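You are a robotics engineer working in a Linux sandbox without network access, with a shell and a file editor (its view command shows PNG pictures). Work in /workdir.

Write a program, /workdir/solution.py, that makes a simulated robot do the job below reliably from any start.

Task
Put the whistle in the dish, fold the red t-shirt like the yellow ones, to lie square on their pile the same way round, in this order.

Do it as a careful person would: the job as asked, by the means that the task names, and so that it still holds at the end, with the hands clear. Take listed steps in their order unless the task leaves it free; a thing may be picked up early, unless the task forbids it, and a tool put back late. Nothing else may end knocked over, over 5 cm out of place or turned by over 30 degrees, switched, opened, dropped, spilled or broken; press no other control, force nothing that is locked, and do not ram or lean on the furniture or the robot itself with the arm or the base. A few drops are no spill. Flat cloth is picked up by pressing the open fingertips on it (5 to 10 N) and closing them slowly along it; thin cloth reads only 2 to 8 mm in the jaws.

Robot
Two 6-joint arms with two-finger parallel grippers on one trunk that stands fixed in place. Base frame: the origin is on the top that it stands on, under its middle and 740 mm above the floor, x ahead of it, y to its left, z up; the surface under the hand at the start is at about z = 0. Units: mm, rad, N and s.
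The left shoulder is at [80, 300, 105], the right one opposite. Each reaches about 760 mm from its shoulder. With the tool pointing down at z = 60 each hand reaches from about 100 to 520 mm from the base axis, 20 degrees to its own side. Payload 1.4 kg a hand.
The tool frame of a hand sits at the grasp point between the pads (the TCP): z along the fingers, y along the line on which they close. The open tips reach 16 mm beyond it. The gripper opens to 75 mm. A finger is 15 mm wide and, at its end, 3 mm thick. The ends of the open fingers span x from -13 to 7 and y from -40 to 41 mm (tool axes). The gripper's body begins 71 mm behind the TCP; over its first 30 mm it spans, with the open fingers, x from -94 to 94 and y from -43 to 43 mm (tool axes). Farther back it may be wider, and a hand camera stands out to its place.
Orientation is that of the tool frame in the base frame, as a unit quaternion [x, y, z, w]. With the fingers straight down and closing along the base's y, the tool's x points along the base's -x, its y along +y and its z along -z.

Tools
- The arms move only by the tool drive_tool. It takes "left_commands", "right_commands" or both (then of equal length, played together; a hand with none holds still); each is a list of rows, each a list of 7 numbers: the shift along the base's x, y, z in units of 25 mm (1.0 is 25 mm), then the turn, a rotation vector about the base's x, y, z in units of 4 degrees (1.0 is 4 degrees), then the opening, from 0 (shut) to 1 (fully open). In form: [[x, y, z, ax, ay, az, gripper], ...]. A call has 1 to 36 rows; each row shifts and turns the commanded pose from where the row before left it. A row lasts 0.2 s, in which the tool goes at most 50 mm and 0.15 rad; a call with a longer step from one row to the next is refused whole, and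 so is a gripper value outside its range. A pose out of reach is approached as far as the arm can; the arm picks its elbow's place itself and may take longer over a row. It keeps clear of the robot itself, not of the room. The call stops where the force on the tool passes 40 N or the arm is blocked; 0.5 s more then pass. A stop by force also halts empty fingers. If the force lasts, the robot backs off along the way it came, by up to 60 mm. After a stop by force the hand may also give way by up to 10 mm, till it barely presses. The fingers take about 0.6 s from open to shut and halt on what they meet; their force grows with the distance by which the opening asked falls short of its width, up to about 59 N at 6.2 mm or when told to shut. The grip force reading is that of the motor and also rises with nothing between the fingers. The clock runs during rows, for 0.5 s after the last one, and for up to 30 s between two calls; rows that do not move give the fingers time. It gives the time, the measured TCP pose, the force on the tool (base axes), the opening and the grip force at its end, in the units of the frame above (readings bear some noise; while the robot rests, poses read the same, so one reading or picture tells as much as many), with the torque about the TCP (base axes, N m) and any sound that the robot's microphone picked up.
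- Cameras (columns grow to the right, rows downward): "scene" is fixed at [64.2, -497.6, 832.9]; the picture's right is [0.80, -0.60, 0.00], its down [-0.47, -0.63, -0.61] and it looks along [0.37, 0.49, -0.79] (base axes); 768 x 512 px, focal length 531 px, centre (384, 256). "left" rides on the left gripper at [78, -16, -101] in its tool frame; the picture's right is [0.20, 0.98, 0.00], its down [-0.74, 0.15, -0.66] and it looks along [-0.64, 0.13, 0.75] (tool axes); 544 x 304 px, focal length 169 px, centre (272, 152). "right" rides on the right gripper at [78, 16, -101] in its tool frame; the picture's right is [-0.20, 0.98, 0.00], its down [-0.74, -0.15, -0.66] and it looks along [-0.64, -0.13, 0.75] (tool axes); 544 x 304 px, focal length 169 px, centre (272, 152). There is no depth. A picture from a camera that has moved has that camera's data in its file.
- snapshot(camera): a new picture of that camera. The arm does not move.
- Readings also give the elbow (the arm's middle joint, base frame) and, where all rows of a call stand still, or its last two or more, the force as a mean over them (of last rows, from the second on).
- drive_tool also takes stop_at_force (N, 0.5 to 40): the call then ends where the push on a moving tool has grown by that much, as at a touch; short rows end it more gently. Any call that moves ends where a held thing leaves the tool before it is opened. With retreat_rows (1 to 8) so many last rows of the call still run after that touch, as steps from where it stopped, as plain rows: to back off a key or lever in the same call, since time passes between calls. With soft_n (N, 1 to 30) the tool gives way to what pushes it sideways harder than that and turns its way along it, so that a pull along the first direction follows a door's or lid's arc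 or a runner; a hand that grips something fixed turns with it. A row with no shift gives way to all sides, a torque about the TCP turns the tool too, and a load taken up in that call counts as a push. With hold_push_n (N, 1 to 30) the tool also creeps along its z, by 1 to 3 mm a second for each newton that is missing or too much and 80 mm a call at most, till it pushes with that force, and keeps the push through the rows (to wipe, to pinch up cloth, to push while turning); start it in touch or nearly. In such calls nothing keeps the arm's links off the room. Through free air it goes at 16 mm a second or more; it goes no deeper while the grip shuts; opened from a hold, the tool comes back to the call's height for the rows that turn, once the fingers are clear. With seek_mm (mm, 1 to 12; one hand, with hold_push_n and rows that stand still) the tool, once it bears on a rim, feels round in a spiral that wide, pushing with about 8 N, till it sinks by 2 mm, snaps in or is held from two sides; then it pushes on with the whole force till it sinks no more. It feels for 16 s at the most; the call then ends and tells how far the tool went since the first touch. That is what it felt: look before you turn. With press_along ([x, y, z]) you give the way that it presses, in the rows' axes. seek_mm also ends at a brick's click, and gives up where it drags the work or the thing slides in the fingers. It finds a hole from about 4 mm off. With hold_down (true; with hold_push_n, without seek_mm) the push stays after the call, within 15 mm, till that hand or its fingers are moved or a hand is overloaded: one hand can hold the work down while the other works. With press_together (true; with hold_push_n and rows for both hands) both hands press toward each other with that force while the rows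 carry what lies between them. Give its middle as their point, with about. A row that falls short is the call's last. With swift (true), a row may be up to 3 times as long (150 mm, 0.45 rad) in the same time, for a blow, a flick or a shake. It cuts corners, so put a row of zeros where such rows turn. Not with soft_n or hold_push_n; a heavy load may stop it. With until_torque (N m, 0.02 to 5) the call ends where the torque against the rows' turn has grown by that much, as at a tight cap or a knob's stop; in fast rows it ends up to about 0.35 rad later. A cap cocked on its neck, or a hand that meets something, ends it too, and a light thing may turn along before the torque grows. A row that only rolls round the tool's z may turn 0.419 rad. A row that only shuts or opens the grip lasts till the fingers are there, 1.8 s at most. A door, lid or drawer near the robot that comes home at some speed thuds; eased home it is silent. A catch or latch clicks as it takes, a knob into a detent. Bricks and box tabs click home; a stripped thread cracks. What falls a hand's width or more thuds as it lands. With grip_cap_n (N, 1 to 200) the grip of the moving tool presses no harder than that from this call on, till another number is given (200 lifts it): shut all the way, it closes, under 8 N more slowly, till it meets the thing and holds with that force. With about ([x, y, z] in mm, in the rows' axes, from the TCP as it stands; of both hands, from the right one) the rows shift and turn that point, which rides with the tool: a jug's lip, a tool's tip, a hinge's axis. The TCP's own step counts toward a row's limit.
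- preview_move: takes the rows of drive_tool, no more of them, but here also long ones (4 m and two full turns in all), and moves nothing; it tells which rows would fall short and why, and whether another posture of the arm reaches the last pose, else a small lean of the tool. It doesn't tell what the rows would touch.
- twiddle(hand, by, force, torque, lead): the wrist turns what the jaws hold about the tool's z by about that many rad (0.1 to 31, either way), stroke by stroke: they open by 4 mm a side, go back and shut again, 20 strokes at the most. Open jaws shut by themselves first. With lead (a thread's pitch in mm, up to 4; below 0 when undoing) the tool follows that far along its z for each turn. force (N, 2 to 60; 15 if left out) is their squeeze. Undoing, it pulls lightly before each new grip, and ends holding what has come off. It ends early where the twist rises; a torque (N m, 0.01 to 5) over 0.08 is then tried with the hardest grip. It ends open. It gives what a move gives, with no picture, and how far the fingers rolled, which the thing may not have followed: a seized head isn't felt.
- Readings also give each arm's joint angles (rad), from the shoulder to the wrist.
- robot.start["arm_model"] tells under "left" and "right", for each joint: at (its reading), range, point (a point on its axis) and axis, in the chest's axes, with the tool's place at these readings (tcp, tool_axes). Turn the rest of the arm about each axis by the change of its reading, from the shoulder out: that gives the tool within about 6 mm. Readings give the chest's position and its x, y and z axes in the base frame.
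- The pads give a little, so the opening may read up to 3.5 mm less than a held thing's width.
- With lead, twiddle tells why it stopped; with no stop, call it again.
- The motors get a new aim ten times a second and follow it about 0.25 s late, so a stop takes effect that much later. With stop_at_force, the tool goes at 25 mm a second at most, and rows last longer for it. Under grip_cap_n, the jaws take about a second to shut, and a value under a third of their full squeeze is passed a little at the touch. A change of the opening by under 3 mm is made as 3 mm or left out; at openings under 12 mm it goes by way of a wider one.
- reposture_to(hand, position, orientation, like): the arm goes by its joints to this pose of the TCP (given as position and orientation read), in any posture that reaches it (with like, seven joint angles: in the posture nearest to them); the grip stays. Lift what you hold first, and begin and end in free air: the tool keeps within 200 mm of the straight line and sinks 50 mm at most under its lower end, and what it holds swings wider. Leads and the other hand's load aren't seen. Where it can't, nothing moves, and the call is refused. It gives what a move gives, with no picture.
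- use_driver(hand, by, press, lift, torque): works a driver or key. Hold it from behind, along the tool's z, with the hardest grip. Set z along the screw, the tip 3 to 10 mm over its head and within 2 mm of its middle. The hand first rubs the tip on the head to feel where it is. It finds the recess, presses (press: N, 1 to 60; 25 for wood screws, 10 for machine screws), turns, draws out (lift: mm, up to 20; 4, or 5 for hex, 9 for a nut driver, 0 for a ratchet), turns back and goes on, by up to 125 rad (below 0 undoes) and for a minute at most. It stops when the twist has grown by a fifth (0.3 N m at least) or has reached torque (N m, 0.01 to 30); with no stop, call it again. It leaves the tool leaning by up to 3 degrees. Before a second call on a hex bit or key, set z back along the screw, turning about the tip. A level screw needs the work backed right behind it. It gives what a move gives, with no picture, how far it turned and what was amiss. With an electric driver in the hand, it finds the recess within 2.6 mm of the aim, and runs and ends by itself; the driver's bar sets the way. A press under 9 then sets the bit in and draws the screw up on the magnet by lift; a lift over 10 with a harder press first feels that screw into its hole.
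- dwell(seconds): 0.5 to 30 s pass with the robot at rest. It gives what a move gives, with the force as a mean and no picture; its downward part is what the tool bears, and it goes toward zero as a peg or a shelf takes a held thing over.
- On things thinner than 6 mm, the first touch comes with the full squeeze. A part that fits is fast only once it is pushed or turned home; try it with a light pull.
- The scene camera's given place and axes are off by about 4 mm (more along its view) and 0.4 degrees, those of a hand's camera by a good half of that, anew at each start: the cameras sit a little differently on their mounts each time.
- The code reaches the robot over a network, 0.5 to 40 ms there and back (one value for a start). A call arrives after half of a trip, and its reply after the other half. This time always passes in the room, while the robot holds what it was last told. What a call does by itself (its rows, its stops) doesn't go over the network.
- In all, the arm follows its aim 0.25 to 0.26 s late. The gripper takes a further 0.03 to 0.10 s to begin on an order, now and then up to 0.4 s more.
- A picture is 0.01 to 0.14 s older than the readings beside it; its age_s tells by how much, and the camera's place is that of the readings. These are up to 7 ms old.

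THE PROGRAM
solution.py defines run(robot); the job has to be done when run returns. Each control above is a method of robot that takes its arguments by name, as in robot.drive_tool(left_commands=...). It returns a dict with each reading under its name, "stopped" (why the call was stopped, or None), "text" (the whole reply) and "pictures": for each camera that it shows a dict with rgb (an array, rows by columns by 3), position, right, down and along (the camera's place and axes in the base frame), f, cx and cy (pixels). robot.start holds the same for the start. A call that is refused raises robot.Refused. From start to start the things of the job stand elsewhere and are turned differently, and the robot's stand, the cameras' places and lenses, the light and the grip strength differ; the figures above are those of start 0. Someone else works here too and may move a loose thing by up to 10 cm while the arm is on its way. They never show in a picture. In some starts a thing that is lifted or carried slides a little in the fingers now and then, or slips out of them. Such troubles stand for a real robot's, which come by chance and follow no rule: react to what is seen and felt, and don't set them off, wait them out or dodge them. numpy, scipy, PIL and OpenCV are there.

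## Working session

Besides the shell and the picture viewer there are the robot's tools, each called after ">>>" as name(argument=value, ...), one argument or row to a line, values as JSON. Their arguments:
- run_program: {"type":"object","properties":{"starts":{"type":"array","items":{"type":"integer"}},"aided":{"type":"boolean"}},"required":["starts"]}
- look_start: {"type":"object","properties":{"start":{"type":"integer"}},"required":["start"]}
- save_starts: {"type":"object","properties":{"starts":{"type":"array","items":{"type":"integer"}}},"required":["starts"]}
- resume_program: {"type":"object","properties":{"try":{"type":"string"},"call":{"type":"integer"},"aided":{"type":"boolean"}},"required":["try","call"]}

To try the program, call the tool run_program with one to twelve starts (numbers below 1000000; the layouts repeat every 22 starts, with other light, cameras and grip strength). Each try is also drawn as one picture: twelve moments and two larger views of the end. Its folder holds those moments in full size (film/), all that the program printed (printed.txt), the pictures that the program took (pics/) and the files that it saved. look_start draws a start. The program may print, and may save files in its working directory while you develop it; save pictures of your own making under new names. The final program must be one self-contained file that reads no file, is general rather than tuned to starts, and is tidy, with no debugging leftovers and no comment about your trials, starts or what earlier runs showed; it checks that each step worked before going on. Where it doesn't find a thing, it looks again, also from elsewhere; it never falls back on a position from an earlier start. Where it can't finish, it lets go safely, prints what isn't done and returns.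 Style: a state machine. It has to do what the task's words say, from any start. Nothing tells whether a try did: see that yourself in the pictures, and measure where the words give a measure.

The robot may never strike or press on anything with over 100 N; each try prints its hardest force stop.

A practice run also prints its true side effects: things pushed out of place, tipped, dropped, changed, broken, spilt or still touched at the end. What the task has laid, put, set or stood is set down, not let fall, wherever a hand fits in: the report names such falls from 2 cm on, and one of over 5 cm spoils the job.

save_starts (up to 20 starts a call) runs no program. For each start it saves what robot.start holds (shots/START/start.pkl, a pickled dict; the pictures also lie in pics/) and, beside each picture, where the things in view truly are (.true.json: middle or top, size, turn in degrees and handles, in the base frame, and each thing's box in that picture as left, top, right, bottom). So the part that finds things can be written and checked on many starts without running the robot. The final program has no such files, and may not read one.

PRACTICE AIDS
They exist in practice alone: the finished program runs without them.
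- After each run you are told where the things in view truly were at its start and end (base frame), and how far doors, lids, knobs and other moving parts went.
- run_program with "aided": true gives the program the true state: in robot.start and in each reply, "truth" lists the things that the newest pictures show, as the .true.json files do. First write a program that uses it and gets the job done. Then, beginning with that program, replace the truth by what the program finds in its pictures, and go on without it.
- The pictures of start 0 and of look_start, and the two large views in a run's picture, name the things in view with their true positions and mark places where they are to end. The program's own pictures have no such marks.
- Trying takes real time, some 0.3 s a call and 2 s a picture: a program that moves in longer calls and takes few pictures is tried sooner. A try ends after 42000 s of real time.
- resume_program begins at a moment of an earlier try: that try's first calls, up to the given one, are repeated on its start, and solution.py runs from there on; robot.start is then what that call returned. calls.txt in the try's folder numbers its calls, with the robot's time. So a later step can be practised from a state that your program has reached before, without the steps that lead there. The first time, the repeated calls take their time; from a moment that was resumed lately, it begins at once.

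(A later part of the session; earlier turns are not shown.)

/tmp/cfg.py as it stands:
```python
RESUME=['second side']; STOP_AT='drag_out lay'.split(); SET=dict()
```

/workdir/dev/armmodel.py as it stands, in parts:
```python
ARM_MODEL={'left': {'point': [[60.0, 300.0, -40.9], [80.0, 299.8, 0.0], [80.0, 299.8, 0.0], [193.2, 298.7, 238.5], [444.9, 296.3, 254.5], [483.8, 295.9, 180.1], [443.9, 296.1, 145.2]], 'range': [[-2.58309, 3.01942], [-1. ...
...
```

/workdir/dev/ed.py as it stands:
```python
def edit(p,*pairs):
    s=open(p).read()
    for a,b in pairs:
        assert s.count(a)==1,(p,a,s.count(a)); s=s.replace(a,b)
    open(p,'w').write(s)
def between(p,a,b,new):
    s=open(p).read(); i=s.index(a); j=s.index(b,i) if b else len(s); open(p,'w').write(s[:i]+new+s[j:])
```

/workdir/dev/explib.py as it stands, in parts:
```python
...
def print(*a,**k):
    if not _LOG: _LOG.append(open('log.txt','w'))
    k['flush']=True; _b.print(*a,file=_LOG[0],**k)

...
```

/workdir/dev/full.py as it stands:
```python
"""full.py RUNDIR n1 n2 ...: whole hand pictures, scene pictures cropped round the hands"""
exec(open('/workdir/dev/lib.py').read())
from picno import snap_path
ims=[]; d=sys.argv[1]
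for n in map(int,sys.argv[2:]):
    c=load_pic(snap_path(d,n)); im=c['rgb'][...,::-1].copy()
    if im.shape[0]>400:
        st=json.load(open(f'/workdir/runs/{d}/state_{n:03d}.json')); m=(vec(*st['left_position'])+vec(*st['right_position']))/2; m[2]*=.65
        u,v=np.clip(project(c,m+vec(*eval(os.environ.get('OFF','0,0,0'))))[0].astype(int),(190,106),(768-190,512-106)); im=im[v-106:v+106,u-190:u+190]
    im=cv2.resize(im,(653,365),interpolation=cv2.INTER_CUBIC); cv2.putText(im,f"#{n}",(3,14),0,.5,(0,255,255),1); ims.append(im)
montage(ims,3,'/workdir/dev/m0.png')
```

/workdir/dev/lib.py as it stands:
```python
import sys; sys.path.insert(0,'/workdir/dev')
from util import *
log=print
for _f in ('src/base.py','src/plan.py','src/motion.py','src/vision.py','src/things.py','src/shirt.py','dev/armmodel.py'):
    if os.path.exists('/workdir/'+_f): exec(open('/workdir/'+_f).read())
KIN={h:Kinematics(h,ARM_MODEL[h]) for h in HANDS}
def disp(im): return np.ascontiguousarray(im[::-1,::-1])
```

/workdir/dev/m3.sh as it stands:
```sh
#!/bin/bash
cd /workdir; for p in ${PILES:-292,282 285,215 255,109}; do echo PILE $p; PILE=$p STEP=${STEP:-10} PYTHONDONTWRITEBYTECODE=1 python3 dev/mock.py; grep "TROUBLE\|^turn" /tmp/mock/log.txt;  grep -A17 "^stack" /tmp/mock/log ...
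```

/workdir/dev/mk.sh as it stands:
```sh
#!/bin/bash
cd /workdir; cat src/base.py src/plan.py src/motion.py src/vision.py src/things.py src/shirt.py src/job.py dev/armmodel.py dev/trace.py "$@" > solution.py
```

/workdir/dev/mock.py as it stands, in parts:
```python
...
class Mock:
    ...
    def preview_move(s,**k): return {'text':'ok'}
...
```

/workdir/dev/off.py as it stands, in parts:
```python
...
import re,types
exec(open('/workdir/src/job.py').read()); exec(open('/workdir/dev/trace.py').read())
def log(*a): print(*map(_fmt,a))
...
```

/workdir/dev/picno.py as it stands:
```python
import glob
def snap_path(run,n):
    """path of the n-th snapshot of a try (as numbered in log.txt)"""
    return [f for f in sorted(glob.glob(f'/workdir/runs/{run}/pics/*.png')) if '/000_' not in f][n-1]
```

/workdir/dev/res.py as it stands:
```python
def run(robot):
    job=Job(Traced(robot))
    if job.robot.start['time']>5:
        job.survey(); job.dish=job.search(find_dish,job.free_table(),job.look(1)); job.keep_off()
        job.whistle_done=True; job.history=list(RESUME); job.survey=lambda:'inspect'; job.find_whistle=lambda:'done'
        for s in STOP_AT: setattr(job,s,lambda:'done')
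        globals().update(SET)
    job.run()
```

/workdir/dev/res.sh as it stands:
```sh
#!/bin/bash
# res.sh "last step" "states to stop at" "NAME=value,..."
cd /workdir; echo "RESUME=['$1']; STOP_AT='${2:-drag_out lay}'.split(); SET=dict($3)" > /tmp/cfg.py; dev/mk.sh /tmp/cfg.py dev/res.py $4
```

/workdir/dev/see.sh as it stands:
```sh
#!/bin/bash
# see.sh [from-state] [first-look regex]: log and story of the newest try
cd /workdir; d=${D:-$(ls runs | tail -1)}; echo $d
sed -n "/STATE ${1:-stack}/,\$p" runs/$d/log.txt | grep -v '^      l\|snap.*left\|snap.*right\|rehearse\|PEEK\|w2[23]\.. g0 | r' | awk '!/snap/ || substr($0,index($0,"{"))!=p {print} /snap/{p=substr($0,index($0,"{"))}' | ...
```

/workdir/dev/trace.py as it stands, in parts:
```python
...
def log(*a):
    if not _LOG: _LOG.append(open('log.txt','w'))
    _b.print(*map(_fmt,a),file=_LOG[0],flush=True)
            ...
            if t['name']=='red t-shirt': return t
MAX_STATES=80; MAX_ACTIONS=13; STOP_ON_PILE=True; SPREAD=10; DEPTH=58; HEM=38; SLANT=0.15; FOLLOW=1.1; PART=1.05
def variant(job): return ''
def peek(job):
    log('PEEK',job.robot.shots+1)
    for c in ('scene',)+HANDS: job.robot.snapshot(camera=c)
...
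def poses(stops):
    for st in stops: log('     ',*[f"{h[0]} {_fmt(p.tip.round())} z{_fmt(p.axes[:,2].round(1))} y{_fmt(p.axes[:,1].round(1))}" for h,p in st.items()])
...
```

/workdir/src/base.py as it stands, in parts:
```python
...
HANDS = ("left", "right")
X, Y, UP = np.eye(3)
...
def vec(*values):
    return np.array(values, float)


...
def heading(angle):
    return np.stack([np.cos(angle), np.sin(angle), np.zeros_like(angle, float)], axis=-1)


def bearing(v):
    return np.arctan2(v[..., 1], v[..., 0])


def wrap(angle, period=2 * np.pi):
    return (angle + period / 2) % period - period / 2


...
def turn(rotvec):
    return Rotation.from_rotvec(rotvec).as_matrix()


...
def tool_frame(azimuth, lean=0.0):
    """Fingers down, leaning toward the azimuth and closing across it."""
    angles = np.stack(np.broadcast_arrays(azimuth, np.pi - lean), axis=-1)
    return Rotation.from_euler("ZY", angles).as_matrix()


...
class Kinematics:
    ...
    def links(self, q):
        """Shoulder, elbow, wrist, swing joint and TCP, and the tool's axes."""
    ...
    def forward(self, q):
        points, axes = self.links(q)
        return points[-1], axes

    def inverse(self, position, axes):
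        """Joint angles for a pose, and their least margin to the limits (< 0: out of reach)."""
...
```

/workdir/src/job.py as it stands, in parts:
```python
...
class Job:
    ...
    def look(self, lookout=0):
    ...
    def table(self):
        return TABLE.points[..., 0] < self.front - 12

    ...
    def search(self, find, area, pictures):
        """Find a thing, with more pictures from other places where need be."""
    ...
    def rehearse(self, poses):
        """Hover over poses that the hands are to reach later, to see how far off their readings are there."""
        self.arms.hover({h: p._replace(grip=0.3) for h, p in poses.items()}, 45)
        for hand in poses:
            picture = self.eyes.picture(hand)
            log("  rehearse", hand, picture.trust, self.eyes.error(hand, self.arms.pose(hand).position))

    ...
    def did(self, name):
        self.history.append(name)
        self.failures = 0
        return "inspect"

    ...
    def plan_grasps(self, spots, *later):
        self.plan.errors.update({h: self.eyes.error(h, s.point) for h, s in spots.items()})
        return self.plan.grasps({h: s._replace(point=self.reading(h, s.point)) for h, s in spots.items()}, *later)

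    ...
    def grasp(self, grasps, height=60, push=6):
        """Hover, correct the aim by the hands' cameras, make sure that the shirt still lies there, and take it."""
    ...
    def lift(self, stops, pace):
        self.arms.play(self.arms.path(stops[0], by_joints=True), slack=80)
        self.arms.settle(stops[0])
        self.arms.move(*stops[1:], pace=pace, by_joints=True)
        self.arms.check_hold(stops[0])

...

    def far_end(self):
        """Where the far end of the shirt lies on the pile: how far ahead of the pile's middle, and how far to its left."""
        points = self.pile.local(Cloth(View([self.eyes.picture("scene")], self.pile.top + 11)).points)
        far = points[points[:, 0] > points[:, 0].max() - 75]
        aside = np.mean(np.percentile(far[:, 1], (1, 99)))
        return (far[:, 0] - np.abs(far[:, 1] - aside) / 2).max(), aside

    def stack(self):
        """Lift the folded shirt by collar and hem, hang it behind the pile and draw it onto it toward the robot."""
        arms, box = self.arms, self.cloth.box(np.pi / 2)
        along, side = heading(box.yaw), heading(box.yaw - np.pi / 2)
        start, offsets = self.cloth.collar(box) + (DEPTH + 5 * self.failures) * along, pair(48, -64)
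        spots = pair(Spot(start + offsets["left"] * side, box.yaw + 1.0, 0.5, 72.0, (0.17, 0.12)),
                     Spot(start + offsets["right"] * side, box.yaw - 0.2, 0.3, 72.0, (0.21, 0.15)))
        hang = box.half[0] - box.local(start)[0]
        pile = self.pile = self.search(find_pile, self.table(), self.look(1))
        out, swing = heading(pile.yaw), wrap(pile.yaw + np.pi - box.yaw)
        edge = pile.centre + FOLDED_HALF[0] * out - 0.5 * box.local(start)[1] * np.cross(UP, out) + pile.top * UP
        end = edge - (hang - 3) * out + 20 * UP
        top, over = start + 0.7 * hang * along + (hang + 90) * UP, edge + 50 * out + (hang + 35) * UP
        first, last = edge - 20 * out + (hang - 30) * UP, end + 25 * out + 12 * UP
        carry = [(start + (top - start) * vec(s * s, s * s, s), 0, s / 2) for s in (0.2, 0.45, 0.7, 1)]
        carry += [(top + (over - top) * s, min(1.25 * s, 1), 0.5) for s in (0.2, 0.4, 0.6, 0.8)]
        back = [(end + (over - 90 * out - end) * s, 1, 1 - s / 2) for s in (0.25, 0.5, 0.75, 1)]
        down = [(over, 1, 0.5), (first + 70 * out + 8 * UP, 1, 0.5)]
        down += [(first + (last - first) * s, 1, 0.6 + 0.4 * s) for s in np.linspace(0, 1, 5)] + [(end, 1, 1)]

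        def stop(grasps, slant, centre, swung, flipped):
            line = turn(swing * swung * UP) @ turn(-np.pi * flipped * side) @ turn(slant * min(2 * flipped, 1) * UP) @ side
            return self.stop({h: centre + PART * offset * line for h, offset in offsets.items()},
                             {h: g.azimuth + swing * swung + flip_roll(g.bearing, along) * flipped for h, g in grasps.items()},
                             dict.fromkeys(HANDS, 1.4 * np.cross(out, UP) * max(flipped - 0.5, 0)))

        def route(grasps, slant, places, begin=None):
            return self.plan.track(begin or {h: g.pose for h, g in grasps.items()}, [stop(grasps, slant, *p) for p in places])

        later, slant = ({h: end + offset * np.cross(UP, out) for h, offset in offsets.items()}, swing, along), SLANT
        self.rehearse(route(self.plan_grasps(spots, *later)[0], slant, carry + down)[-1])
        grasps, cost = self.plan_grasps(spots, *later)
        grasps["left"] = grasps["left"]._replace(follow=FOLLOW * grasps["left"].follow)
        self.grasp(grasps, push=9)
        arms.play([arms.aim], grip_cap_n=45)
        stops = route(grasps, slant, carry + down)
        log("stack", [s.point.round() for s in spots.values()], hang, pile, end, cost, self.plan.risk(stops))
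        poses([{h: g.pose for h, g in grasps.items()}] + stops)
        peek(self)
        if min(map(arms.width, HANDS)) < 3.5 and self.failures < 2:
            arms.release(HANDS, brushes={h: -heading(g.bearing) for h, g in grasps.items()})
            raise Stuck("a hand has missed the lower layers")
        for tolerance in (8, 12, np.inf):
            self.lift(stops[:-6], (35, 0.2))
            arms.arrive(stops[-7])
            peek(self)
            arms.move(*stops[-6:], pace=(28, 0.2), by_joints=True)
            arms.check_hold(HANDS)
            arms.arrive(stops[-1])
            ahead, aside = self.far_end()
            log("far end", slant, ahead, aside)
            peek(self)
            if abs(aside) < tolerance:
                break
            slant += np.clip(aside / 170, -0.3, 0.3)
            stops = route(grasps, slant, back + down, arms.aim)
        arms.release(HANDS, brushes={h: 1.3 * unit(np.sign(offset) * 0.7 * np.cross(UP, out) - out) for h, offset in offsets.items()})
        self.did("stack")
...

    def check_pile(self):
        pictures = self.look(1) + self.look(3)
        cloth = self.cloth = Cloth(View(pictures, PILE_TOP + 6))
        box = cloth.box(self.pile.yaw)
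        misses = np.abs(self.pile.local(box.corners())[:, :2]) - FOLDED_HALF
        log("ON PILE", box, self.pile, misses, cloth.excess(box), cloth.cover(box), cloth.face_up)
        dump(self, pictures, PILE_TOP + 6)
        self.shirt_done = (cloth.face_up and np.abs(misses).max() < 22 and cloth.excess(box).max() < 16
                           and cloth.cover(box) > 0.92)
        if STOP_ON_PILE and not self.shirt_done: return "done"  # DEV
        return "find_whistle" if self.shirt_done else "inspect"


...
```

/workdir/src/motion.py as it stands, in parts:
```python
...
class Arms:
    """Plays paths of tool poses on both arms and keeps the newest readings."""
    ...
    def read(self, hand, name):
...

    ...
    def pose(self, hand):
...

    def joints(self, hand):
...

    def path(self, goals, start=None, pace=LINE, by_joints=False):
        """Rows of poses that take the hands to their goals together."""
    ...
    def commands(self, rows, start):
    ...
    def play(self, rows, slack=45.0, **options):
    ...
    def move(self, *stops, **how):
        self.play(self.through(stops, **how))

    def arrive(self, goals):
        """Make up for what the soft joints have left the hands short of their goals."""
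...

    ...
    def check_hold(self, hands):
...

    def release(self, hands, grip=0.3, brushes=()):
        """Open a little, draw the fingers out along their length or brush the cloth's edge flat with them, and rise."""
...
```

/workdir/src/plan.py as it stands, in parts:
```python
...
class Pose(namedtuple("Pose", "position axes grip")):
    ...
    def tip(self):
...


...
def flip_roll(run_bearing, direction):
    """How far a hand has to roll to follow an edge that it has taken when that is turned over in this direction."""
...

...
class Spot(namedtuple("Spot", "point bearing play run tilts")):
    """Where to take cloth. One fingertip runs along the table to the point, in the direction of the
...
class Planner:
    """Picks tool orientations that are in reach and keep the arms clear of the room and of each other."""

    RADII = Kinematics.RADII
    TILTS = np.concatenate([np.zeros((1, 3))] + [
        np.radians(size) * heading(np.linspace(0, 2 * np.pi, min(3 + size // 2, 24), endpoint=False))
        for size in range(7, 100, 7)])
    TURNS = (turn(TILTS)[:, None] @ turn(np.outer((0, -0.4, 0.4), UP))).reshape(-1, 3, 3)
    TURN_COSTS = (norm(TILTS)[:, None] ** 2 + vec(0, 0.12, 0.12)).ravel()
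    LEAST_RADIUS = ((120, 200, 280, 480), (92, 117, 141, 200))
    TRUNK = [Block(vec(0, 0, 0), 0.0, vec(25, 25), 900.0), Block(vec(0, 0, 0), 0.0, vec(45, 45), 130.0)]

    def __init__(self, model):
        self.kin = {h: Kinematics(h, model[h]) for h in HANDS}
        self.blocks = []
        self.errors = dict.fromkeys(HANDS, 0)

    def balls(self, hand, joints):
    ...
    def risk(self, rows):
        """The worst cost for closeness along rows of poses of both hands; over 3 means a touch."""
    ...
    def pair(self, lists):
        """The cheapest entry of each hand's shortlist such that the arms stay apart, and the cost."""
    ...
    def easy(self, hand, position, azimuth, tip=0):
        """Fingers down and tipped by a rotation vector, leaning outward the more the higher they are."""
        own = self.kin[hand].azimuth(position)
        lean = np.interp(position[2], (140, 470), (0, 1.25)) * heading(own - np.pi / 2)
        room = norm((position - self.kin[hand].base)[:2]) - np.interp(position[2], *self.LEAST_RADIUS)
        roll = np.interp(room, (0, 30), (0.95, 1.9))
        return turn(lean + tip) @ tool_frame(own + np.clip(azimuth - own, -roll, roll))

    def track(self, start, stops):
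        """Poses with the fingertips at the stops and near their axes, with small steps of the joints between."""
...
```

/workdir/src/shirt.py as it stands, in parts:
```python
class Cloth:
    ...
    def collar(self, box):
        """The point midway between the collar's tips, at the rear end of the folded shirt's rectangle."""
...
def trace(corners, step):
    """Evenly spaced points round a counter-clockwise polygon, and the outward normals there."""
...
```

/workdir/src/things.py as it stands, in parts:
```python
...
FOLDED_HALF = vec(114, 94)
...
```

```bash
cd /workdir && cat > /tmp/e.py <<'E'
from ed import *
between('src/job.py','    def far_end(self):','    def check_pile(self):','''    def stack(self):
        """Lift the folded shirt by its fold, set its collar on that of the pile and lay it down from there."""
        arms, box = self.arms, self.cloth.box(np.pi / 2)
        along, side = heading(box.yaw), heading(box.yaw - np.pi / 2)
        start, offsets = box.centre + (box.half[0] - DEPTH) * along, pair(64, -64)
        spots = {h: Spot(start + offset * side, bearing(-along - offset / 400 * side), 0.25, DEPTH + 16.0, (0.25, 0.12, 0))
                 for h, offset in offsets.items()}
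        hang = (start - self.cloth.collar(box)) @ along
        pile = self.pile = self.search(find_pile, self.table(), self.look(1))
        out, swing = heading(pile.yaw), wrap(pile.yaw + np.pi - box.yaw)
        edge = pile.centre - FOLDED_HALF[0] * out + pile.top * UP
        top, over = start - 0.6 * hang * along + (hang + 80) * UP, edge - 15 * out + (hang + 35) * UP
        carry = [(start + (top - start) * vec(s * s, s * s, s), 0, s / 2) for s in (0.2, 0.45, 0.7, 1)]
        carry += [(top + (over - top) * s, min(1.25 * s, 1), 0.5) for s in (0.2, 0.4, 0.6, 0.8, 1)]
        down = [(edge + ((hang + 12) * s - 15) * out + (20 + (hang - 12) * (1 - s ** 1.5)) * UP, 1, 0.5 + s / 2)
                for s in np.linspace(0, 1, 7)]

        def stop(grasps, centre, swung, flipped):
            line = turn(swing * swung * UP) @ side
            return self.stop({h: centre + PART * offset * line for h, offset in offsets.items()},
                             {h: g.azimuth + swing * swung + flip_roll(g.bearing, -along) * flipped for h, g in grasps.items()},
                             dict.fromkeys(HANDS, 1.4 * np.cross(UP, out) * max(flipped - 0.5, 0)))

        def route(grasps, places, begin=None):
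            return self.plan.track(begin or {h: g.pose for h, g in grasps.items()}, [stop(grasps, *p) for p in places])

        later = ({h: down[-1][0] + offset * np.cross(UP, out) for h, offset in offsets.items()}, swing, -along)
        self.rehearse(route(self.plan_grasps(spots, *later)[0], carry + down)[-1])
        grasps, cost = self.plan_grasps(spots, *later)
        self.grasp(grasps)
        stops = route(grasps, carry + down)
        log("stack", [s.point.round() for s in spots.values()], hang, pile, down[-1][0], cost, self.plan.risk(stops))
        poses([{h: g.pose for h, g in grasps.items()}] + stops)
        peek(self)
        self.lift(stops[:4], (35, 0.2))
        peek(self)
        arms.move(*stops[4:-7], pace=(35, 0.2), by_joints=True)
        arms.arrive(stops[-8])
        peek(self)
        arms.move(*stops[-7:-4], pace=(28, 0.2), by_joints=True)
        peek(self)
        arms.move(*stops[-4:], pace=(28, 0.2), by_joints=True)
        arms.check_hold(HANDS)
        arms.arrive(stops[-1])
        peek(self)
        arms.release(HANDS, brushes=dict.fromkeys(HANDS, out))
        self.did("stack")
        return "check_pile"

''')
edit('src/plan.py',("(92, 117, 141, 200)","(88, 104, 128, 187)"),("np.interp(room, (0, 30), (0.95, 1.9))","np.interp(room, (0, 13, 43), (0.5, 0.95, 1.9))"))
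edit('dev/trace.py',("DEPTH=58; HEM=38","DEPTH=36; HEM=31"),("PART=1.05","PART=1.03"))
E
PYTHONPATH=dev python3 /tmp/e.py; grep -c "def check_pile" src/job.py; dev/res.sh "second side" "" ""; L="1,17p" PILES="292,282" dev/m3.sh; L="1,2p;11,12p;18p" PILES="282,235 255,109" dev/m3.sh
```

```text
1
PILE 292,282
Not done: the red t-shirt does not lie neatly folded on the pile.
turn [[321,-29,0],[183,-22,-0]] {left:[309,-403,20] right:[150,-393,20]} [17.96,305,0] 1.36 0
TROUBLE a place is out of reach @route>track>shortlist left [172,342,292] [[-0.50,-0.70,-0.40],[-0.70,0.70,-0.20],[0.50,0.20,-0.90]]
TROUBLE a place is out of reach @route>track>shortlist left [172,342,292] [[-0.50,-0.70,-0.40],[-0.70,0.70,-0.20],[0.50,0.20,-0.90]]
TROUBLE a place is out of reach @route>track>shortlist left [172,342,292] [[-0.50,-0.70,-0.40],[-0.70,0.70,-0.20],[0.50,0.20,-0.90]]
PILE 282,235
Not done: the red t-shirt does not lie neatly folded on the pile.
turn [[321,-29,0],[183,-22,-0]] {left:[309,-403,20] right:[150,-393,20]} [17.98,306,0] 1.36 0
TROUBLE a place is out of reach @route>track>shortlist left [179,296,292] [[-0.80,-0.50,-0.40],[-0.40,0.90,-0.20],[0.50,-0,-0.90]]
TROUBLE a place is out of reach @route>track>shortlist left [179,296,292] [[-0.80,-0.50,-0.40],[-0.40,0.90,-0.20],[0.50,-0,-0.90]]
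TROUBLE a place is out of reach @route>track>shortlist left [179,296,292] [[-0.80,-0.50,-0.40],[-0.40,0.90,-0.20],[0.50,-0,-0.90]]
PILE 255,109
MOCK step 10 call 18: arms 20 (row 10/10) pile 76 self 18
MOCK step 10 call 21: arms 20 (row 0/9) pile 71 self 18
MOCK step 10 call 32: arms 34 (row 4/18) pile 61 self 6
MOCK step 10 call 36: arms 33 (row 6/8) pile 67 self 10
turn [[320,-59,0],[182,-50,-0]] {left:[309,-432,20] right:[150,-423,20]} [12.34,213,0] 2.01 0.89
stack [[309,-50,0],[181,-42,0]] 193 <256,100 0d 220x198> [333,100,70] 3.95 0.50
      l [320,-28,11] z[-0.20,-0.20,-1] y[0.40,0.90,-0.20] r [173,-20,4] z[0.60,0.20,-0.80] y[-0.30,0.90,0]
      l [128,166,278] z[0.50,-0.50,-0.70] y[-0.30,0.70,-0.70] r [127,34,278] z[0.10,0.60,-0.80] y[-1,0,-0.10]
      l [128,166,251] z[0.50,-0.50,-0.70] y[-0.20,0.80,-0.60] r [127,34,251] z[0.10,0.50,-0.90] y[-1,0,-0.10]
      l [333,166,70] z[-0.20,-0.10,-1] y[-1,0.20,0.20] r [333,34,70] z[-0.50,0.70,-0.60] y[-0.60,0.20,0.70]
```

```bash
cd /workdir && cat > /tmp/t8.py <<'E'
import sys; sys.path.insert(0,'/workdir/dev')
exec(open('/workdir/dev/lib.py').read())
P=Planner(ARM_MODEL); kin=P.kin['left']
for z in (120,160,200,240,280,320,480):
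  out=[]
  for roll in (0.5,0.95):
   for yaws in ((0,),np.arange(-.5,.51,.05)):
    r,lean,yaw=(a.ravel() for a in np.meshgrid(np.arange(70,230,1.),np.arange(0,1.5,.01),yaws))
    axes=turn(lean[:,None]*heading(yaw-np.pi/2))@tool_frame(yaw+roll); tip=kin.base+np.outer(r,X)+z*UP
    q,m=kin.inverse(tip-16*axes[:,:,2],axes); ok=np.flatnonzero(m>.055); i=ok[r[ok].argmin()]
    out.append(f'roll{roll} r{r[i]:.0f} lean{lean[i]:.2f} yaw{yaw[i]:.2f} q0 {q[i,0]:.2f}')
  print(z,*out,sep=' | ')
E
python3 /tmp/t8.py
```

```text
120 | roll0.5 r76 lean0.34 yaw0.00 q0 0.39 | roll0.5 r72 lean0.47 yaw0.25 q0 0.40 | roll0.95 r86 lean0.33 yaw0.00 q0 0.61 | roll0.95 r85 lean0.48 yaw0.40 q0 0.56
160 | roll0.5 r96 lean0.50 yaw0.00 q0 0.46 | roll0.5 r86 lean0.57 yaw0.25 q0 0.24 | roll0.95 r109 lean0.47 yaw0.00 q0 0.63 | roll0.95 r98 lean0.56 yaw0.35 q0 0.48
200 | roll0.5 r113 lean0.62 yaw0.00 q0 0.50 | roll0.5 r100 lean0.65 yaw0.20 q0 0.27 | roll0.95 r128 lean0.58 yaw0.00 q0 0.63 | roll0.95 r111 lean0.64 yaw0.30 q0 0.47
240 | roll0.5 r128 lean0.73 yaw0.00 q0 0.54 | roll0.5 r114 lean0.73 yaw0.20 q0 0.12 | roll0.95 r143 lean0.72 yaw0.00 q0 0.71 | roll0.95 r123 lean0.72 yaw0.30 q0 0.27
280 | roll0.5 r141 lean0.85 yaw0.00 q0 0.62 | roll0.5 r125 lean0.82 yaw0.15 q0 0.29 | roll0.95 r156 lean0.84 yaw0.00 q0 0.76 | roll0.95 r134 lean0.80 yaw0.25 q0 0.40
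320 | roll0.5 r153 lean0.94 yaw0.00 q0 0.64 | roll0.5 r137 lean0.90 yaw0.15 q0 0.19 | roll0.95 r167 lean0.94 yaw0.00 q0 0.80 | roll0.95 r146 lean0.88 yaw0.25 q0 0.23
480 | roll0.5 r182 lean1.42 yaw0.00 q0 1.23 | roll0.5 r180 lean1.32 yaw0.05 q0 0.81 | roll0.95 r185 lean1.48 yaw0.00 q0 1.41 | roll0.95 r183 lean1.26 yaw0.15 q0 0.66
```

```bash
cd /workdir && cp dev/old/src_050/plan.py src/plan.py; dev/res.sh "second side" "" ""; L="1,18p" PILES="292,282" dev/m3.sh; L="1,2p;11,12p;18p" PILES="282,235" dev/m3.sh
```

```text
PILE 292,282
MOCK step 11 call 53: arms 20 (row 2/5) pile 47 self 131
MOCK step 11 call 63: arms 19 (row 15/15) pile 100 self 137
MOCK step 11 call 67: arms 19 (row 0/8) pile 116 self 84
turn [[321,-29,0],[183,-22,-0]] {left:[309,-403,20] right:[150,-393,20]} [17.96,305,0] 1.36 0
stack [[309,57,0],[181,65,0]] 193 <290,279 0d 222x190> [366,279,70] 1.58 1.42
      l [308,82,11] z[-0.40,-0.20,-0.90] y[-0,1,-0.20] r [181,89,4] z[0.40,0,-0.90] y[-0,1,0]
      l [311,52,55] z[-0.40,-0.30,-0.90] y[-0.10,1,-0.30] r [179,61,55] z[0.30,0.20,-0.90] y[0.30,0.90,0.30]
      l [309,34,123] z[-0.10,-0.30,-0.90] y[-0,0.90,-0.30] r [178,42,123] z[0.20,0.40,-0.90] y[0.40,0.80,0.50]
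      l [307,1,191] z[0.10,-0.40,-0.90] y[0,0.90,-0.40] r [176,9,191] z[0.20,0.70,-0.70] y[-0.10,0.70,0.70]
      l [304,-58,273] z[0.30,-0.60,-0.80] y[0.10,0.80,-0.60] r [172,-50,273] z[0.30,0.70,-0.60] y[-0.10,0.70,0.70]
      l [285,35,274] z[0.30,-0.50,-0.80] y[-0.30,0.80,-0.60] r [161,-10,274] z[0.20,0.70,-0.70] y[-0.40,0.70,0.70]
      l [256,124,275] z[0.40,-0.40,-0.80] y[-0.20,0.90,-0.50] r [159,34,275] z[0.10,0.70,-0.60] y[-0.70,0.50,0.50]
      l [218,206,276] z[0.50,-0.20,-0.80] y[-0.50,0.70,-0.50] r [166,85,276] z[0.10,0.80,-0.60] y[-0.90,0.30,0.20]
      l [198,278,277] z[0.70,0.10,-0.70] y[-0.50,0.80,-0.40] r [176,146,277] z[-0,0.80,-0.60] y[-1,0,0.10]
      l [193,345,278] z[0.60,0.40,-0.70] y[-0.80,0.50,-0.40] r [161,213,278] z[-0.20,0.80,-0.50] y[-1,-0,0.30]
      l [184,345,251] z[0.70,0.40,-0.60] y[-0.60,0.80,-0.20] r [161,213,251] z[-0.20,0.80,-0.60] y[-1,-0,0.30]
      l [195,345,238] z[0.60,0.30,-0.80] y[-0.80,0.50,-0.30] r [195,213,238] z[-0.20,0.80,-0.60] y[-1,-0.10,0.20]
      l [229,345,216] z[0.40,0.30,-0.90] y[-0.90,0.40,-0.20] r [229,213,216] z[-0.20,0.80,-0.60] y[-0.80,0.20,0.50]
      l [263,345,187] z[0.20,0.10,-1] y[-1,0,-0.20] r [263,213,187] z[-0.30,0.80,-0.50] y[-0.80,0.10,0.60]
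      l [297,345,152] z[0.10,0.10,-1] y[-1,0.10,-0.10] r [298,213,152] z[-0.40,0.80,-0.40] y[-0.80,-0.10,0.60]
      l [332,345,113] z[-0.10,0,-1] y[-1,0.10,0.10] r [332,213,113] z[-0.30,0.90,-0.40] y[-0.90,-0.10,0.50]
      l [366,345,70] z[-0.10,0,-1] y[-1,0.10,0.10] r [366,213,70] z[-0.30,0.80,-0.50] y[-0.90,-0.10,0.30]
PILE 282,235
MOCK step 11 call 53: arms 14 (row 2/5) pile 17 self 126
MOCK step 11 call 54: arms 17 (row 1/12) pile 17 self 135
turn [[321,-29,0],[183,-22,-0]] {left:[309,-403,20] right:[150,-393,20]} [17.98,306,0] 1.36 0
stack [[309,57,0],[181,65,0]] 193 <281,230 0d 225x192> [357,230,70] 1.66 0
      l [312,82,11] z[-0.30,-0.20,-0.90] y[0.10,1,-0.20] r [181,89,7] z[0.60,-0.10,-0.80] y[-0,1,-0.10]
      l [200,296,278] z[0.70,0.10,-0.70] y[-0.60,0.70,-0.50] r [152,164,278] z[-0,0.70,-0.70] y[-1,0,0.10]
      l [192,296,251] z[0.70,0.20,-0.70] y[-0.60,0.70,-0.40] r [152,164,251] z[-0.10,0.70,-0.70] y[-1,0,0.10]
      l [357,296,70] z[-0.20,0,-1] y[-1,-0.10,0.20] r [357,164,70] z[-0.40,0.80,-0.40] y[-0.80,-0.20,0.50]
```

>>> resume_program(
  try="043_start153",
  call=150,
  aided=true,
)

```text
start 153: the program ran to its end; ended at 338 s after 88 calls; force stops 0; side effects: none; picture: runs/051_start153/film.png
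truly, at the start (base frame, mm): whistle middle [483.0, 165.0, 11.0], turned 97.0 degrees; dish top [510.0, 302.0, 4.0], turned 168.0 degrees; red t-shirt middle [359.0, -272.0, 28.0], its own corners (two of the hem, then the upper outer ends) [[376.0, -214.0, 36.0], [385.0, -271.0, 1.0], [338.0, -322.0, 1.0], [343.0, -165.0, 15.0]], the middle of its top edge [300.0, -259.0, 2.0], 20% lying open; folded yellow t-shirt middle [292.0, 282.0, 39.0], turned 92.0 degrees; folded yellow t-shirt middle [286.0, 284.0, 18.0], turned 91.0 degrees; laundry board middle [291.0, 284.0, 4.0], turned 92.0 degrees; dish middle [510.0, 302.0, 9.0], turned 168.0 degrees
truly, at the end (base frame, mm): whistle middle [523.0, 301.0, 15.0], turned -13.0 degrees; dish top [510.0, 302.0, 4.0], turned 168.0 degrees; red t-shirt middle [314.0, 287.0, 63.0], its own corners (two of the hem, then the upper outer ends) [[223.0, 227.0, 51.0], [309.0, 378.0, 26.0], [281.0, 281.0, 55.0], [263.0, 295.0, 64.0]], the middle of its top edge [189.0, 298.0, 51.0], 32% lying open; folded yellow t-shirt middle [292.0, 282.0, 39.0], turned 92.0 degrees
Not done: the red t-shirt does not lie neatly folded on the pile.
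```

```bash
cd /workdir && dev/see.sh stack half
```

```text
051_start153
STATE stack
[43] snap 28 scene {own_corners:[[177,-111,15],[285,-107,7],[199,-13,14],[266,24,6]] neck:[241,-112,2] lies_open:0.27 top_z:40}
[49] w287 t296.0 | r [170, 84, 72] F[0, 1, 2] w53.6 g0 
[50] w289 t298.4 | l [318, 87, 81] F[0, -1, 0] w53.6 g0 
  aim left [-2,1,-0] [0,-0,-1] wrong 0 2806
  aim right [0,-0,0] [1,-1,2] wrong 0 4113
[53] w309 t300.5 | l [314, 84, 36] F[0, 0, 1] w53.6 g0 | r [172, 86, 28] F[-2, -2, 6] w53.6 g1 
[54] w357 t303.4 | l [302, 66, 22] F[1, 2, 6] w7.2 g45 | r [177, 78, 28] F[-1, 4, 6] w4.4 g48 
stack [[302,62,0],[174,69,0]] 190 <296,277 0d 220x187> [369,277,70] 1.45 0.82
[55] snap 35 scene {own_corners:[[179,-99,14],[288,-97,8],[201,1,14],[267,30,7]] neck:[241,-107,2] lies_open:0.25 top_z:37}
[58] w386 t305.2 | l [305, 56, 63] F[1, -2, -1] w6.8 g45 | r [171, 40, 63] F[1, 3, 1] w4.4 g51 
[59] w419 t307.5 | l [294, -44, 274] F[-1, 0, -1] w6.8 g44 | r [164, -58, 278] F[2, 0, -2] w4.0 g51 
[60] snap 38 scene {own_corners:[[186,-65,82],[350,-99,107],[232,-77,139],[262,-47,201]] neck:[256,-52,66] lies_open:0.11 top_z:281}
[63] w468 t311.1 | l [185, 329, 288] F[-1, -1, -2] w6.4 g43 | r [171, 191, 279] F[-2, -3, -3] w3.6 g51 
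[64] w479 t312.0 | l [181, 339, 288] F[0, -2, 1] w6.4 g43 | r [176, 197, 286] F[-1, -1, -2] w3.6 g51 
[65] w488 t312.8 | l [182, 340, 285] F[0, -2, 1] w6.4 g44 | r [176, 197, 281] F[2, 3, 0] w3.6 g51 
[66] snap 41 scene {own_corners:[[186,241,88],[242,402,133],[205,292,143],[186,317,160]] neck:[170,330,75] lies_open:0.11 top_z:298}
[69] w516 t314.9 | l [234, 336, 229] F[0, -1, -1] w6.4 g42 | r [239, 192, 221] F[-2, -1, -2] w3.6 g52 
[70] snap 44 scene {own_corners:[[205,235,51],[282,387,61],[259,281,81],[233,305,81]] neck:[168,321,30] lies_open:0.16 top_z:241}
[73] w568 t317.9 | l [371, 341, 94] F[-3, -1, -1] w6.4 g42 | r [365, 198, 92] F[-3, -3, 0] w3.6 g51 
[74] w583 t318.8 | l [375, 344, 89] F[1, -1, 1] w6.4 g42 | r [372, 198, 87] F[-2, 0, 2] w3.6 g51 
[75] w595 t319.5 | l [373, 345, 84] F[0, -1, 1] w6.4 g42 | r [374, 198, 83] F[0, 3, 3] w3.6 g51 
[76] snap 47 scene {own_corners:[[221,228,52],[309,379,27],[280,281,55],[256,298,64]] neck:[180,303,51] lies_open:0.30 top_z:94}
STATE check_pile
[81] snap 50 scene {own_corners:[[223,227,51],[309,378,26],[281,281,55],[263,295,64]] neck:[189,298,51] lies_open:0.32 top_z:95}
ON PILE <303,291 -2d 226x204> <296,277 0d 220x187> [[10.72,16.78],[-12.49,27],[-3.62,-10.53],[1.85,-0.69]] [13.18,17.31] 0.95 True
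LOOK 3 call 87 [stack] hem right -0.07 area 46338 print 7112 hidden 0.00 trust [1,1,1,1,1,1]
```

View /workdir/dev/m0.png

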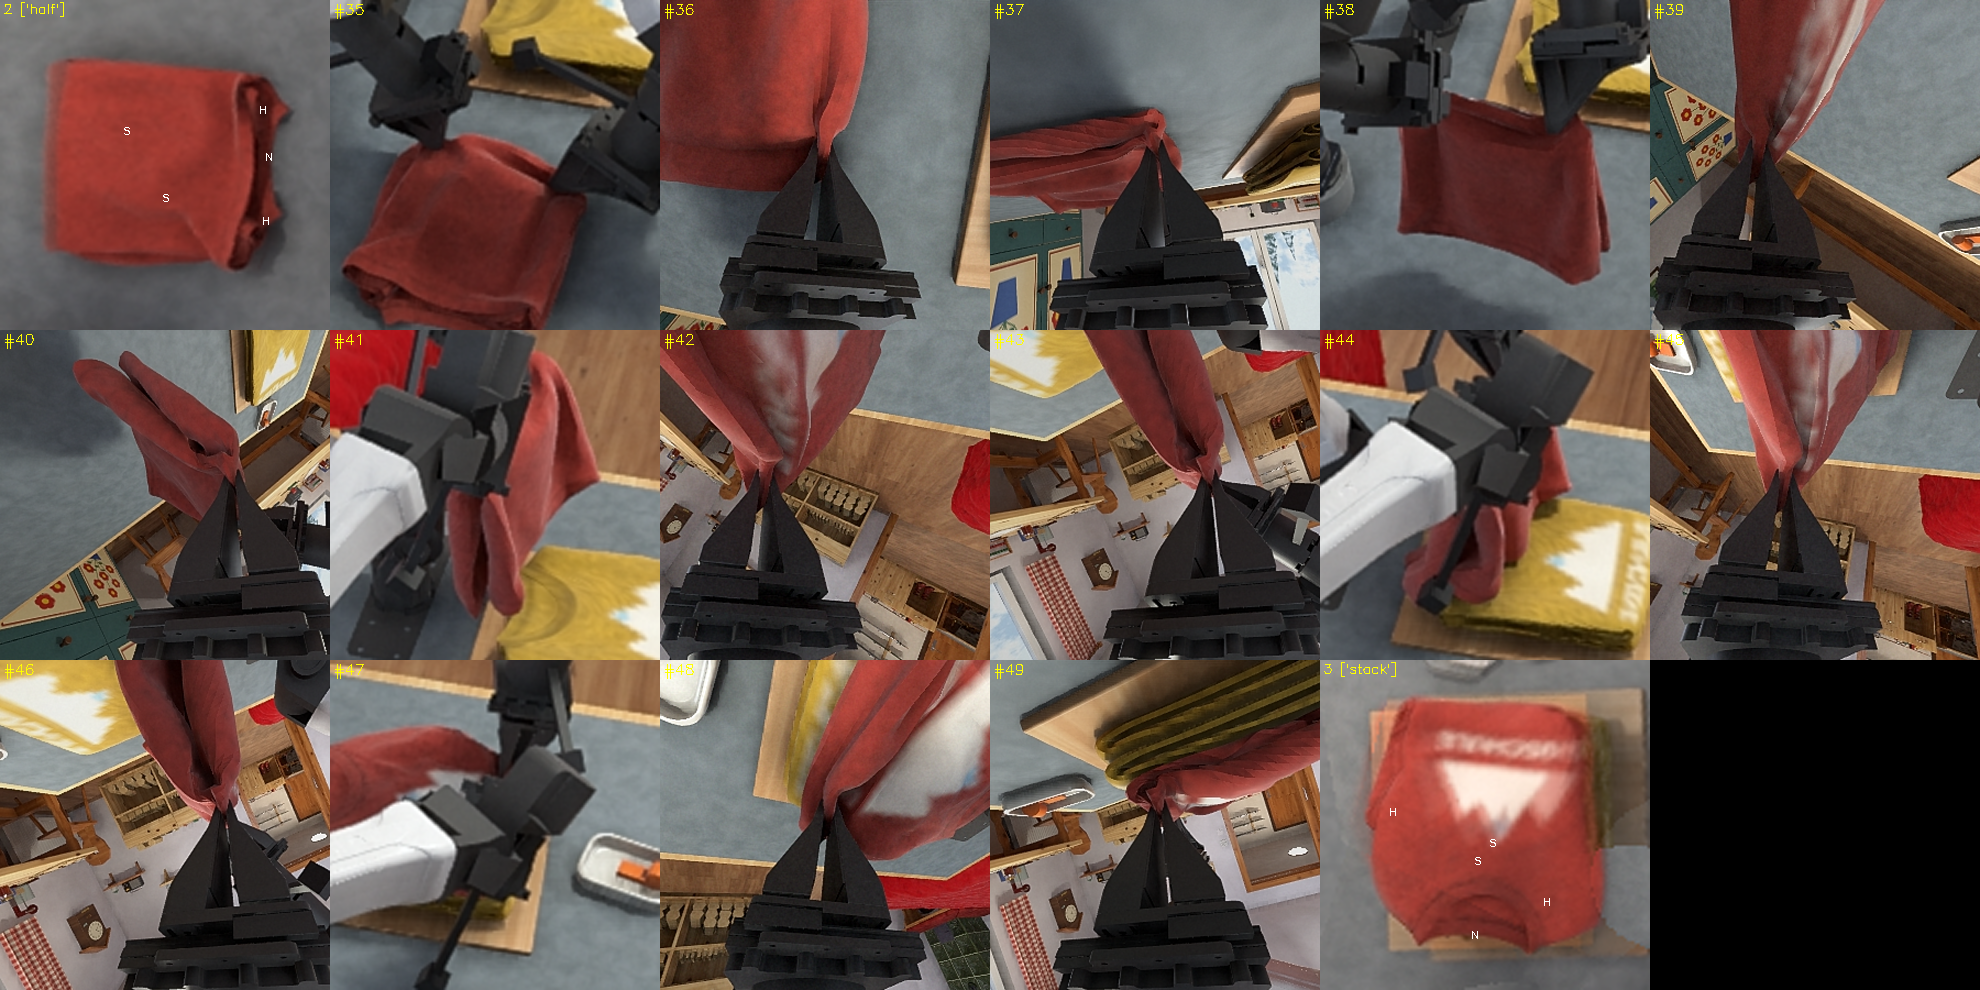

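```bash
cd /workdir && cp -r src dev/old/src_051 && cat > /tmp/x.py <<'E'
def run(robot):
    arms=Arms(robot); kin=arms.kin['left']
    def solve(tip,roll,q0,yaw=None):
        def res(v):
            q=vec(v[0],v[1],v[2],1.46,v[3],roll); p,a=kin.forward(q); return np.append(p+16*a[:,2]-tip,50*v[3] if yaw is None else 500*(v[0]-yaw))
        v=optimize.least_squares(res,q0).x; return vec(v[0],v[1],v[2],1.46,v[3],roll)
    def show(tag,q):
        m=arms.joints('left'); sw=kin.links(m)[0][-2]-kin.base
        print(tag,'want',q.round(2),'got',m.round(2),'tip',arms.pose('left').tip.round(),'swing',sw.round(),arms.readings['time'],arms.readings['stopped'],[l[:150] for l in arms.readings['text'].split('\n') if not l.startswith(('left_','right_','time','chest'))])
    def go(qa,qb,n):
        rows=[{'left':Pose(*kin.forward(qa+(qb-qa)*k/n),0.0)} for k in range(1,n+1)]
        print('  preview',robot.preview_move(**arms.commands(rows,arms.aim))['text'][:200])
        try: arms.play(rows)
        except Stuck as e: print('STUCK',e)
    for y,n,off in ((300,6,0),(340,6,0),(280,6,10),(300,2,10)):
        qf=solve(vec(215,y,270),-1.57,[0,-.8,1.6,0]); qr=solve(vec(150,y,240),-1.57,[0,-1.2,1.8,0])
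        r=robot.reposture_to(hand='left',position=kin.forward(qf)[0].tolist(),orientation=Rotation.from_matrix(kin.forward(qf)[1]).as_quat().tolist(),like=[-qf[0],qf[1],0,qf[2],qf[3],np.pi/2-qf[4],-qf[5]])
        arms.readings=r; arms.aim['left']=Pose(kin.forward(qf)[0]+off*Y,kin.forward(qf)[1],0.0); show('front',qf)
        go(qf,qr,n); show('rear',qr)
        go(qr,qf,n); show('back',qf)
E
dev/mk.sh /tmp/x.py
```

```text
(no output)
```

>>> run_program(
  starts=[153],
  aided=true,
)

```text
start 153: the program ran to its end; ended at 15 s after 20 calls; force stops 0; side effects: none; picture: runs/052_start153/film.png
truly, at the start (base frame, mm): whistle middle [483.0, 165.0, 11.0], turned 97.0 degrees; dish top [510.0, 302.0, 4.0], turned 168.0 degrees; red t-shirt middle [359.0, -272.0, 28.0], its own corners (two of the hem, then the upper outer ends) [[376.0, -214.0, 36.0], [385.0, -271.0, 1.0], [338.0, -322.0, 1.0], [343.0, -165.0, 15.0]], the middle of its top edge [300.0, -259.0, 2.0], 20% lying open; folded yellow t-shirt middle [292.0, 282.0, 39.0], turned 92.0 degrees; folded yellow t-shirt middle [286.0, 284.0, 18.0], turned 91.0 degrees; laundry board middle [291.0, 284.0, 4.0], turned 92.0 degrees; dish middle [510.0, 302.0, 9.0], turned 168.0 degrees
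truly, at the end (base frame, mm): whistle middle [483.0, 165.0, 11.0], turned 97.0 degrees; dish top [510.0, 302.0, 4.0], turned 168.0 degrees; red t-shirt middle [359.0, -272.0, 28.0], its own corners (two of the hem, then the upper outer ends) [[376.0, -214.0, 36.0], [385.0, -271.0, 1.0], [338.0, -322.0, 1.0], [343.0, -165.0, 15.0]], the middle of its top edge [300.0, -259.0, 2.0], 20% lying open; folded yellow t-shirt middle [292.0, 282.0, 39.0], turned 92.0 degrees; folded yellow t-shirt middle [286.0, 284.0, 18.0], turned 91.0 degrees; laundry board middle [291.0, 284.0, 4.0], turned 92.0 degrees; dish middle [510.0, 302.0, 9.0], turned 168.0 degrees
. 266.] swing [ 28.  18. 404.] 10.0 None ["left joints allow a turn about the tool's z of: [1.92, -0.349]"]
front want [ 0.16 -0.89  1.85  1.46 -0.   -1.57] got [ 0.16 -0.89  1.85  1.46  0.   -1.57] tip [215. 280. 268.] swing [ 30.   5. 405.] 11.1 None []
  preview left hand would fall short: row 1, 2, 3, 4, 5, 6 (row 1: joint 4 at its end (1 is at the shoulder); short by 4.0 mm and 0.017 rad; another posture of the arm reaches the last pose)
STUCK a hand fell short of its goal
rear want [ 0.28 -1.42  2.08  1.46  0.   -1.57] got [-0.32 -0.94  1.85  1.51 -0.32 -1.94] tip [205. 272. 272.] swing [ 12.  -4. 402.] 11.8 None ['left hand out of reach, approached as far as the arm can: row 1 (row 1: joint 4 at its end (1 is at the shoulder); short by 4.0 mm and 0.017 rad)', "left joints allow a turn about the tool's z of: [1.222, 0.0]"]
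  preview left hand would fall short: row 1, 2, 3, 4 (row 1: joint 4 at its end (1 is at the shoulder); short by 55.0 mm and 0.209 rad; another posture of the arm reaches the last pose)
back want [ 0.16 -0.89  1.85  1.46 -0.   -1.57] got [-0.36 -0.94  1.86  1.52 -0.35 -1.97] tip [205. 272. 271.] swing [ 12.  -5. 400.] 12.5 None ['left hand out of reach, approached as far as the arm can: row 1 (row 1: joint 4 at its end (1 is at the shoulder); short by 53.0 mm and 0.209 rad)', "left joints allow a turn about the tool's z of: [1.222, 0.0]"]
front want [ 0.29 -0.9   1.85  1.46 -0.   -1.57] got [ 0.28 -0.91  1.86  1.47 -0.01 -1.58] tip [213. 300. 266.] swing [ 25.   7. 403.] 13.7 None []
  preview left hand would fall short: row 1, 2 (row 1: joint 4 at its end (1 is at the shoulder); short by 29.0 mm and 0.122 rad; another posture of the arm reaches the last pose)
STUCK a hand fell short of its goal
rear want [ 0.51 -1.44  2.09  1.46  0.   -1.57] got [ 0.01 -0.98  1.88  1.47 -0.21 -1.79] tip [205. 298. 271.] swing [  7.   0. 399.] 14.5 None ['left hand out of reach, approached as far as the arm can: row 1 (row 1: joint 4 at its end (1 is at the shoulder); short by 30.0 mm and 0.122 rad)', "left joints allow a turn about the tool's z of: [1.222, 0.0]"]
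  preview every row is in reach
back want [ 0.29 -0.9   1.85  1.46 -0.   -1.57] got [-0.   -0.98  1.88  1.48 -0.22 -1.8 ] tip [203. 298. 270.] swing [  5.  -0. 398.] 15.2 None ['left hand out of reach, approached as far as the arm can: row 1 (row 1: joint 4 at its end (1 is at the shoulder); short by 27.0 mm and 0.122 rad)', "left joints allow a turn about the tool's z of: [1.047, 0.0]"]
```

```bash
cd /workdir && cut -c1-260 runs/052_start153/printed.txt | head -10; dev/res.sh "second side" "" ""
```

```text
front want [ 0.29 -0.9   1.85  1.46 -0.   -1.57] got [ 0.26 -0.9   1.84  1.45 -0.02 -1.58] tip [217. 300. 273.] swing [ 27.   7. 408.] 1.6 None []
  preview every row is in reach
rear want [ 0.51 -1.44  2.09  1.46  0.   -1.57] got [ 0.5  -1.42  2.07  1.46  0.   -1.57] tip [150. 299. 245.] swing [-68. -37. 337.] 3.5 None ["left joints allow a turn about the tool's z of: [1.222, -0.524]"]
  preview every row is in reach
back want [ 0.29 -0.9   1.85  1.46 -0.   -1.57] got [ 0.32 -0.91  1.86  1.46  0.02 -1.54] tip [214. 300. 267.] swing [ 25.   8. 403.] 5.7 None ["left joints allow a turn about the tool's z of: [1.745, -0.349]"]
front want [ 0.53 -0.87  1.84  1.46 -0.   -1.57] got [ 0.53 -0.88  1.85  1.46 -0.   -1.56] tip [214. 339. 267.] swing [ 29.  17. 405.] 6.6 None []
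  preview every row is in reach
rear want [ 0.88 -1.36  2.07  1.46  0.   -1.57] got [ 0.9  -1.35  2.07  1.46  0.01 -1.56] tip [151. 340. 241.] swing [-38. -48. 345.] 8.3 None ["left joints allow a turn about the tool's z of: [1.047, -0.349]"]
  preview every row is in reach
back want [ 0.53 -0.87  1.84  1.46 -0.   -1.57] got [ 0.58 -0.88  1.85  1.46  0.04 -1.53] tip [213. 339. 266.] swing [ 28.  18. 404.] 10.0 None ["left joints allow a turn about the tool's z of: [1.92, -0.349]"]
```

```bash
cd /workdir && OFF="-40,0,0" python3 dev/full.py 051_start153 38 41 47 42 48 49 50 51 55
```

```text
(no output)
```

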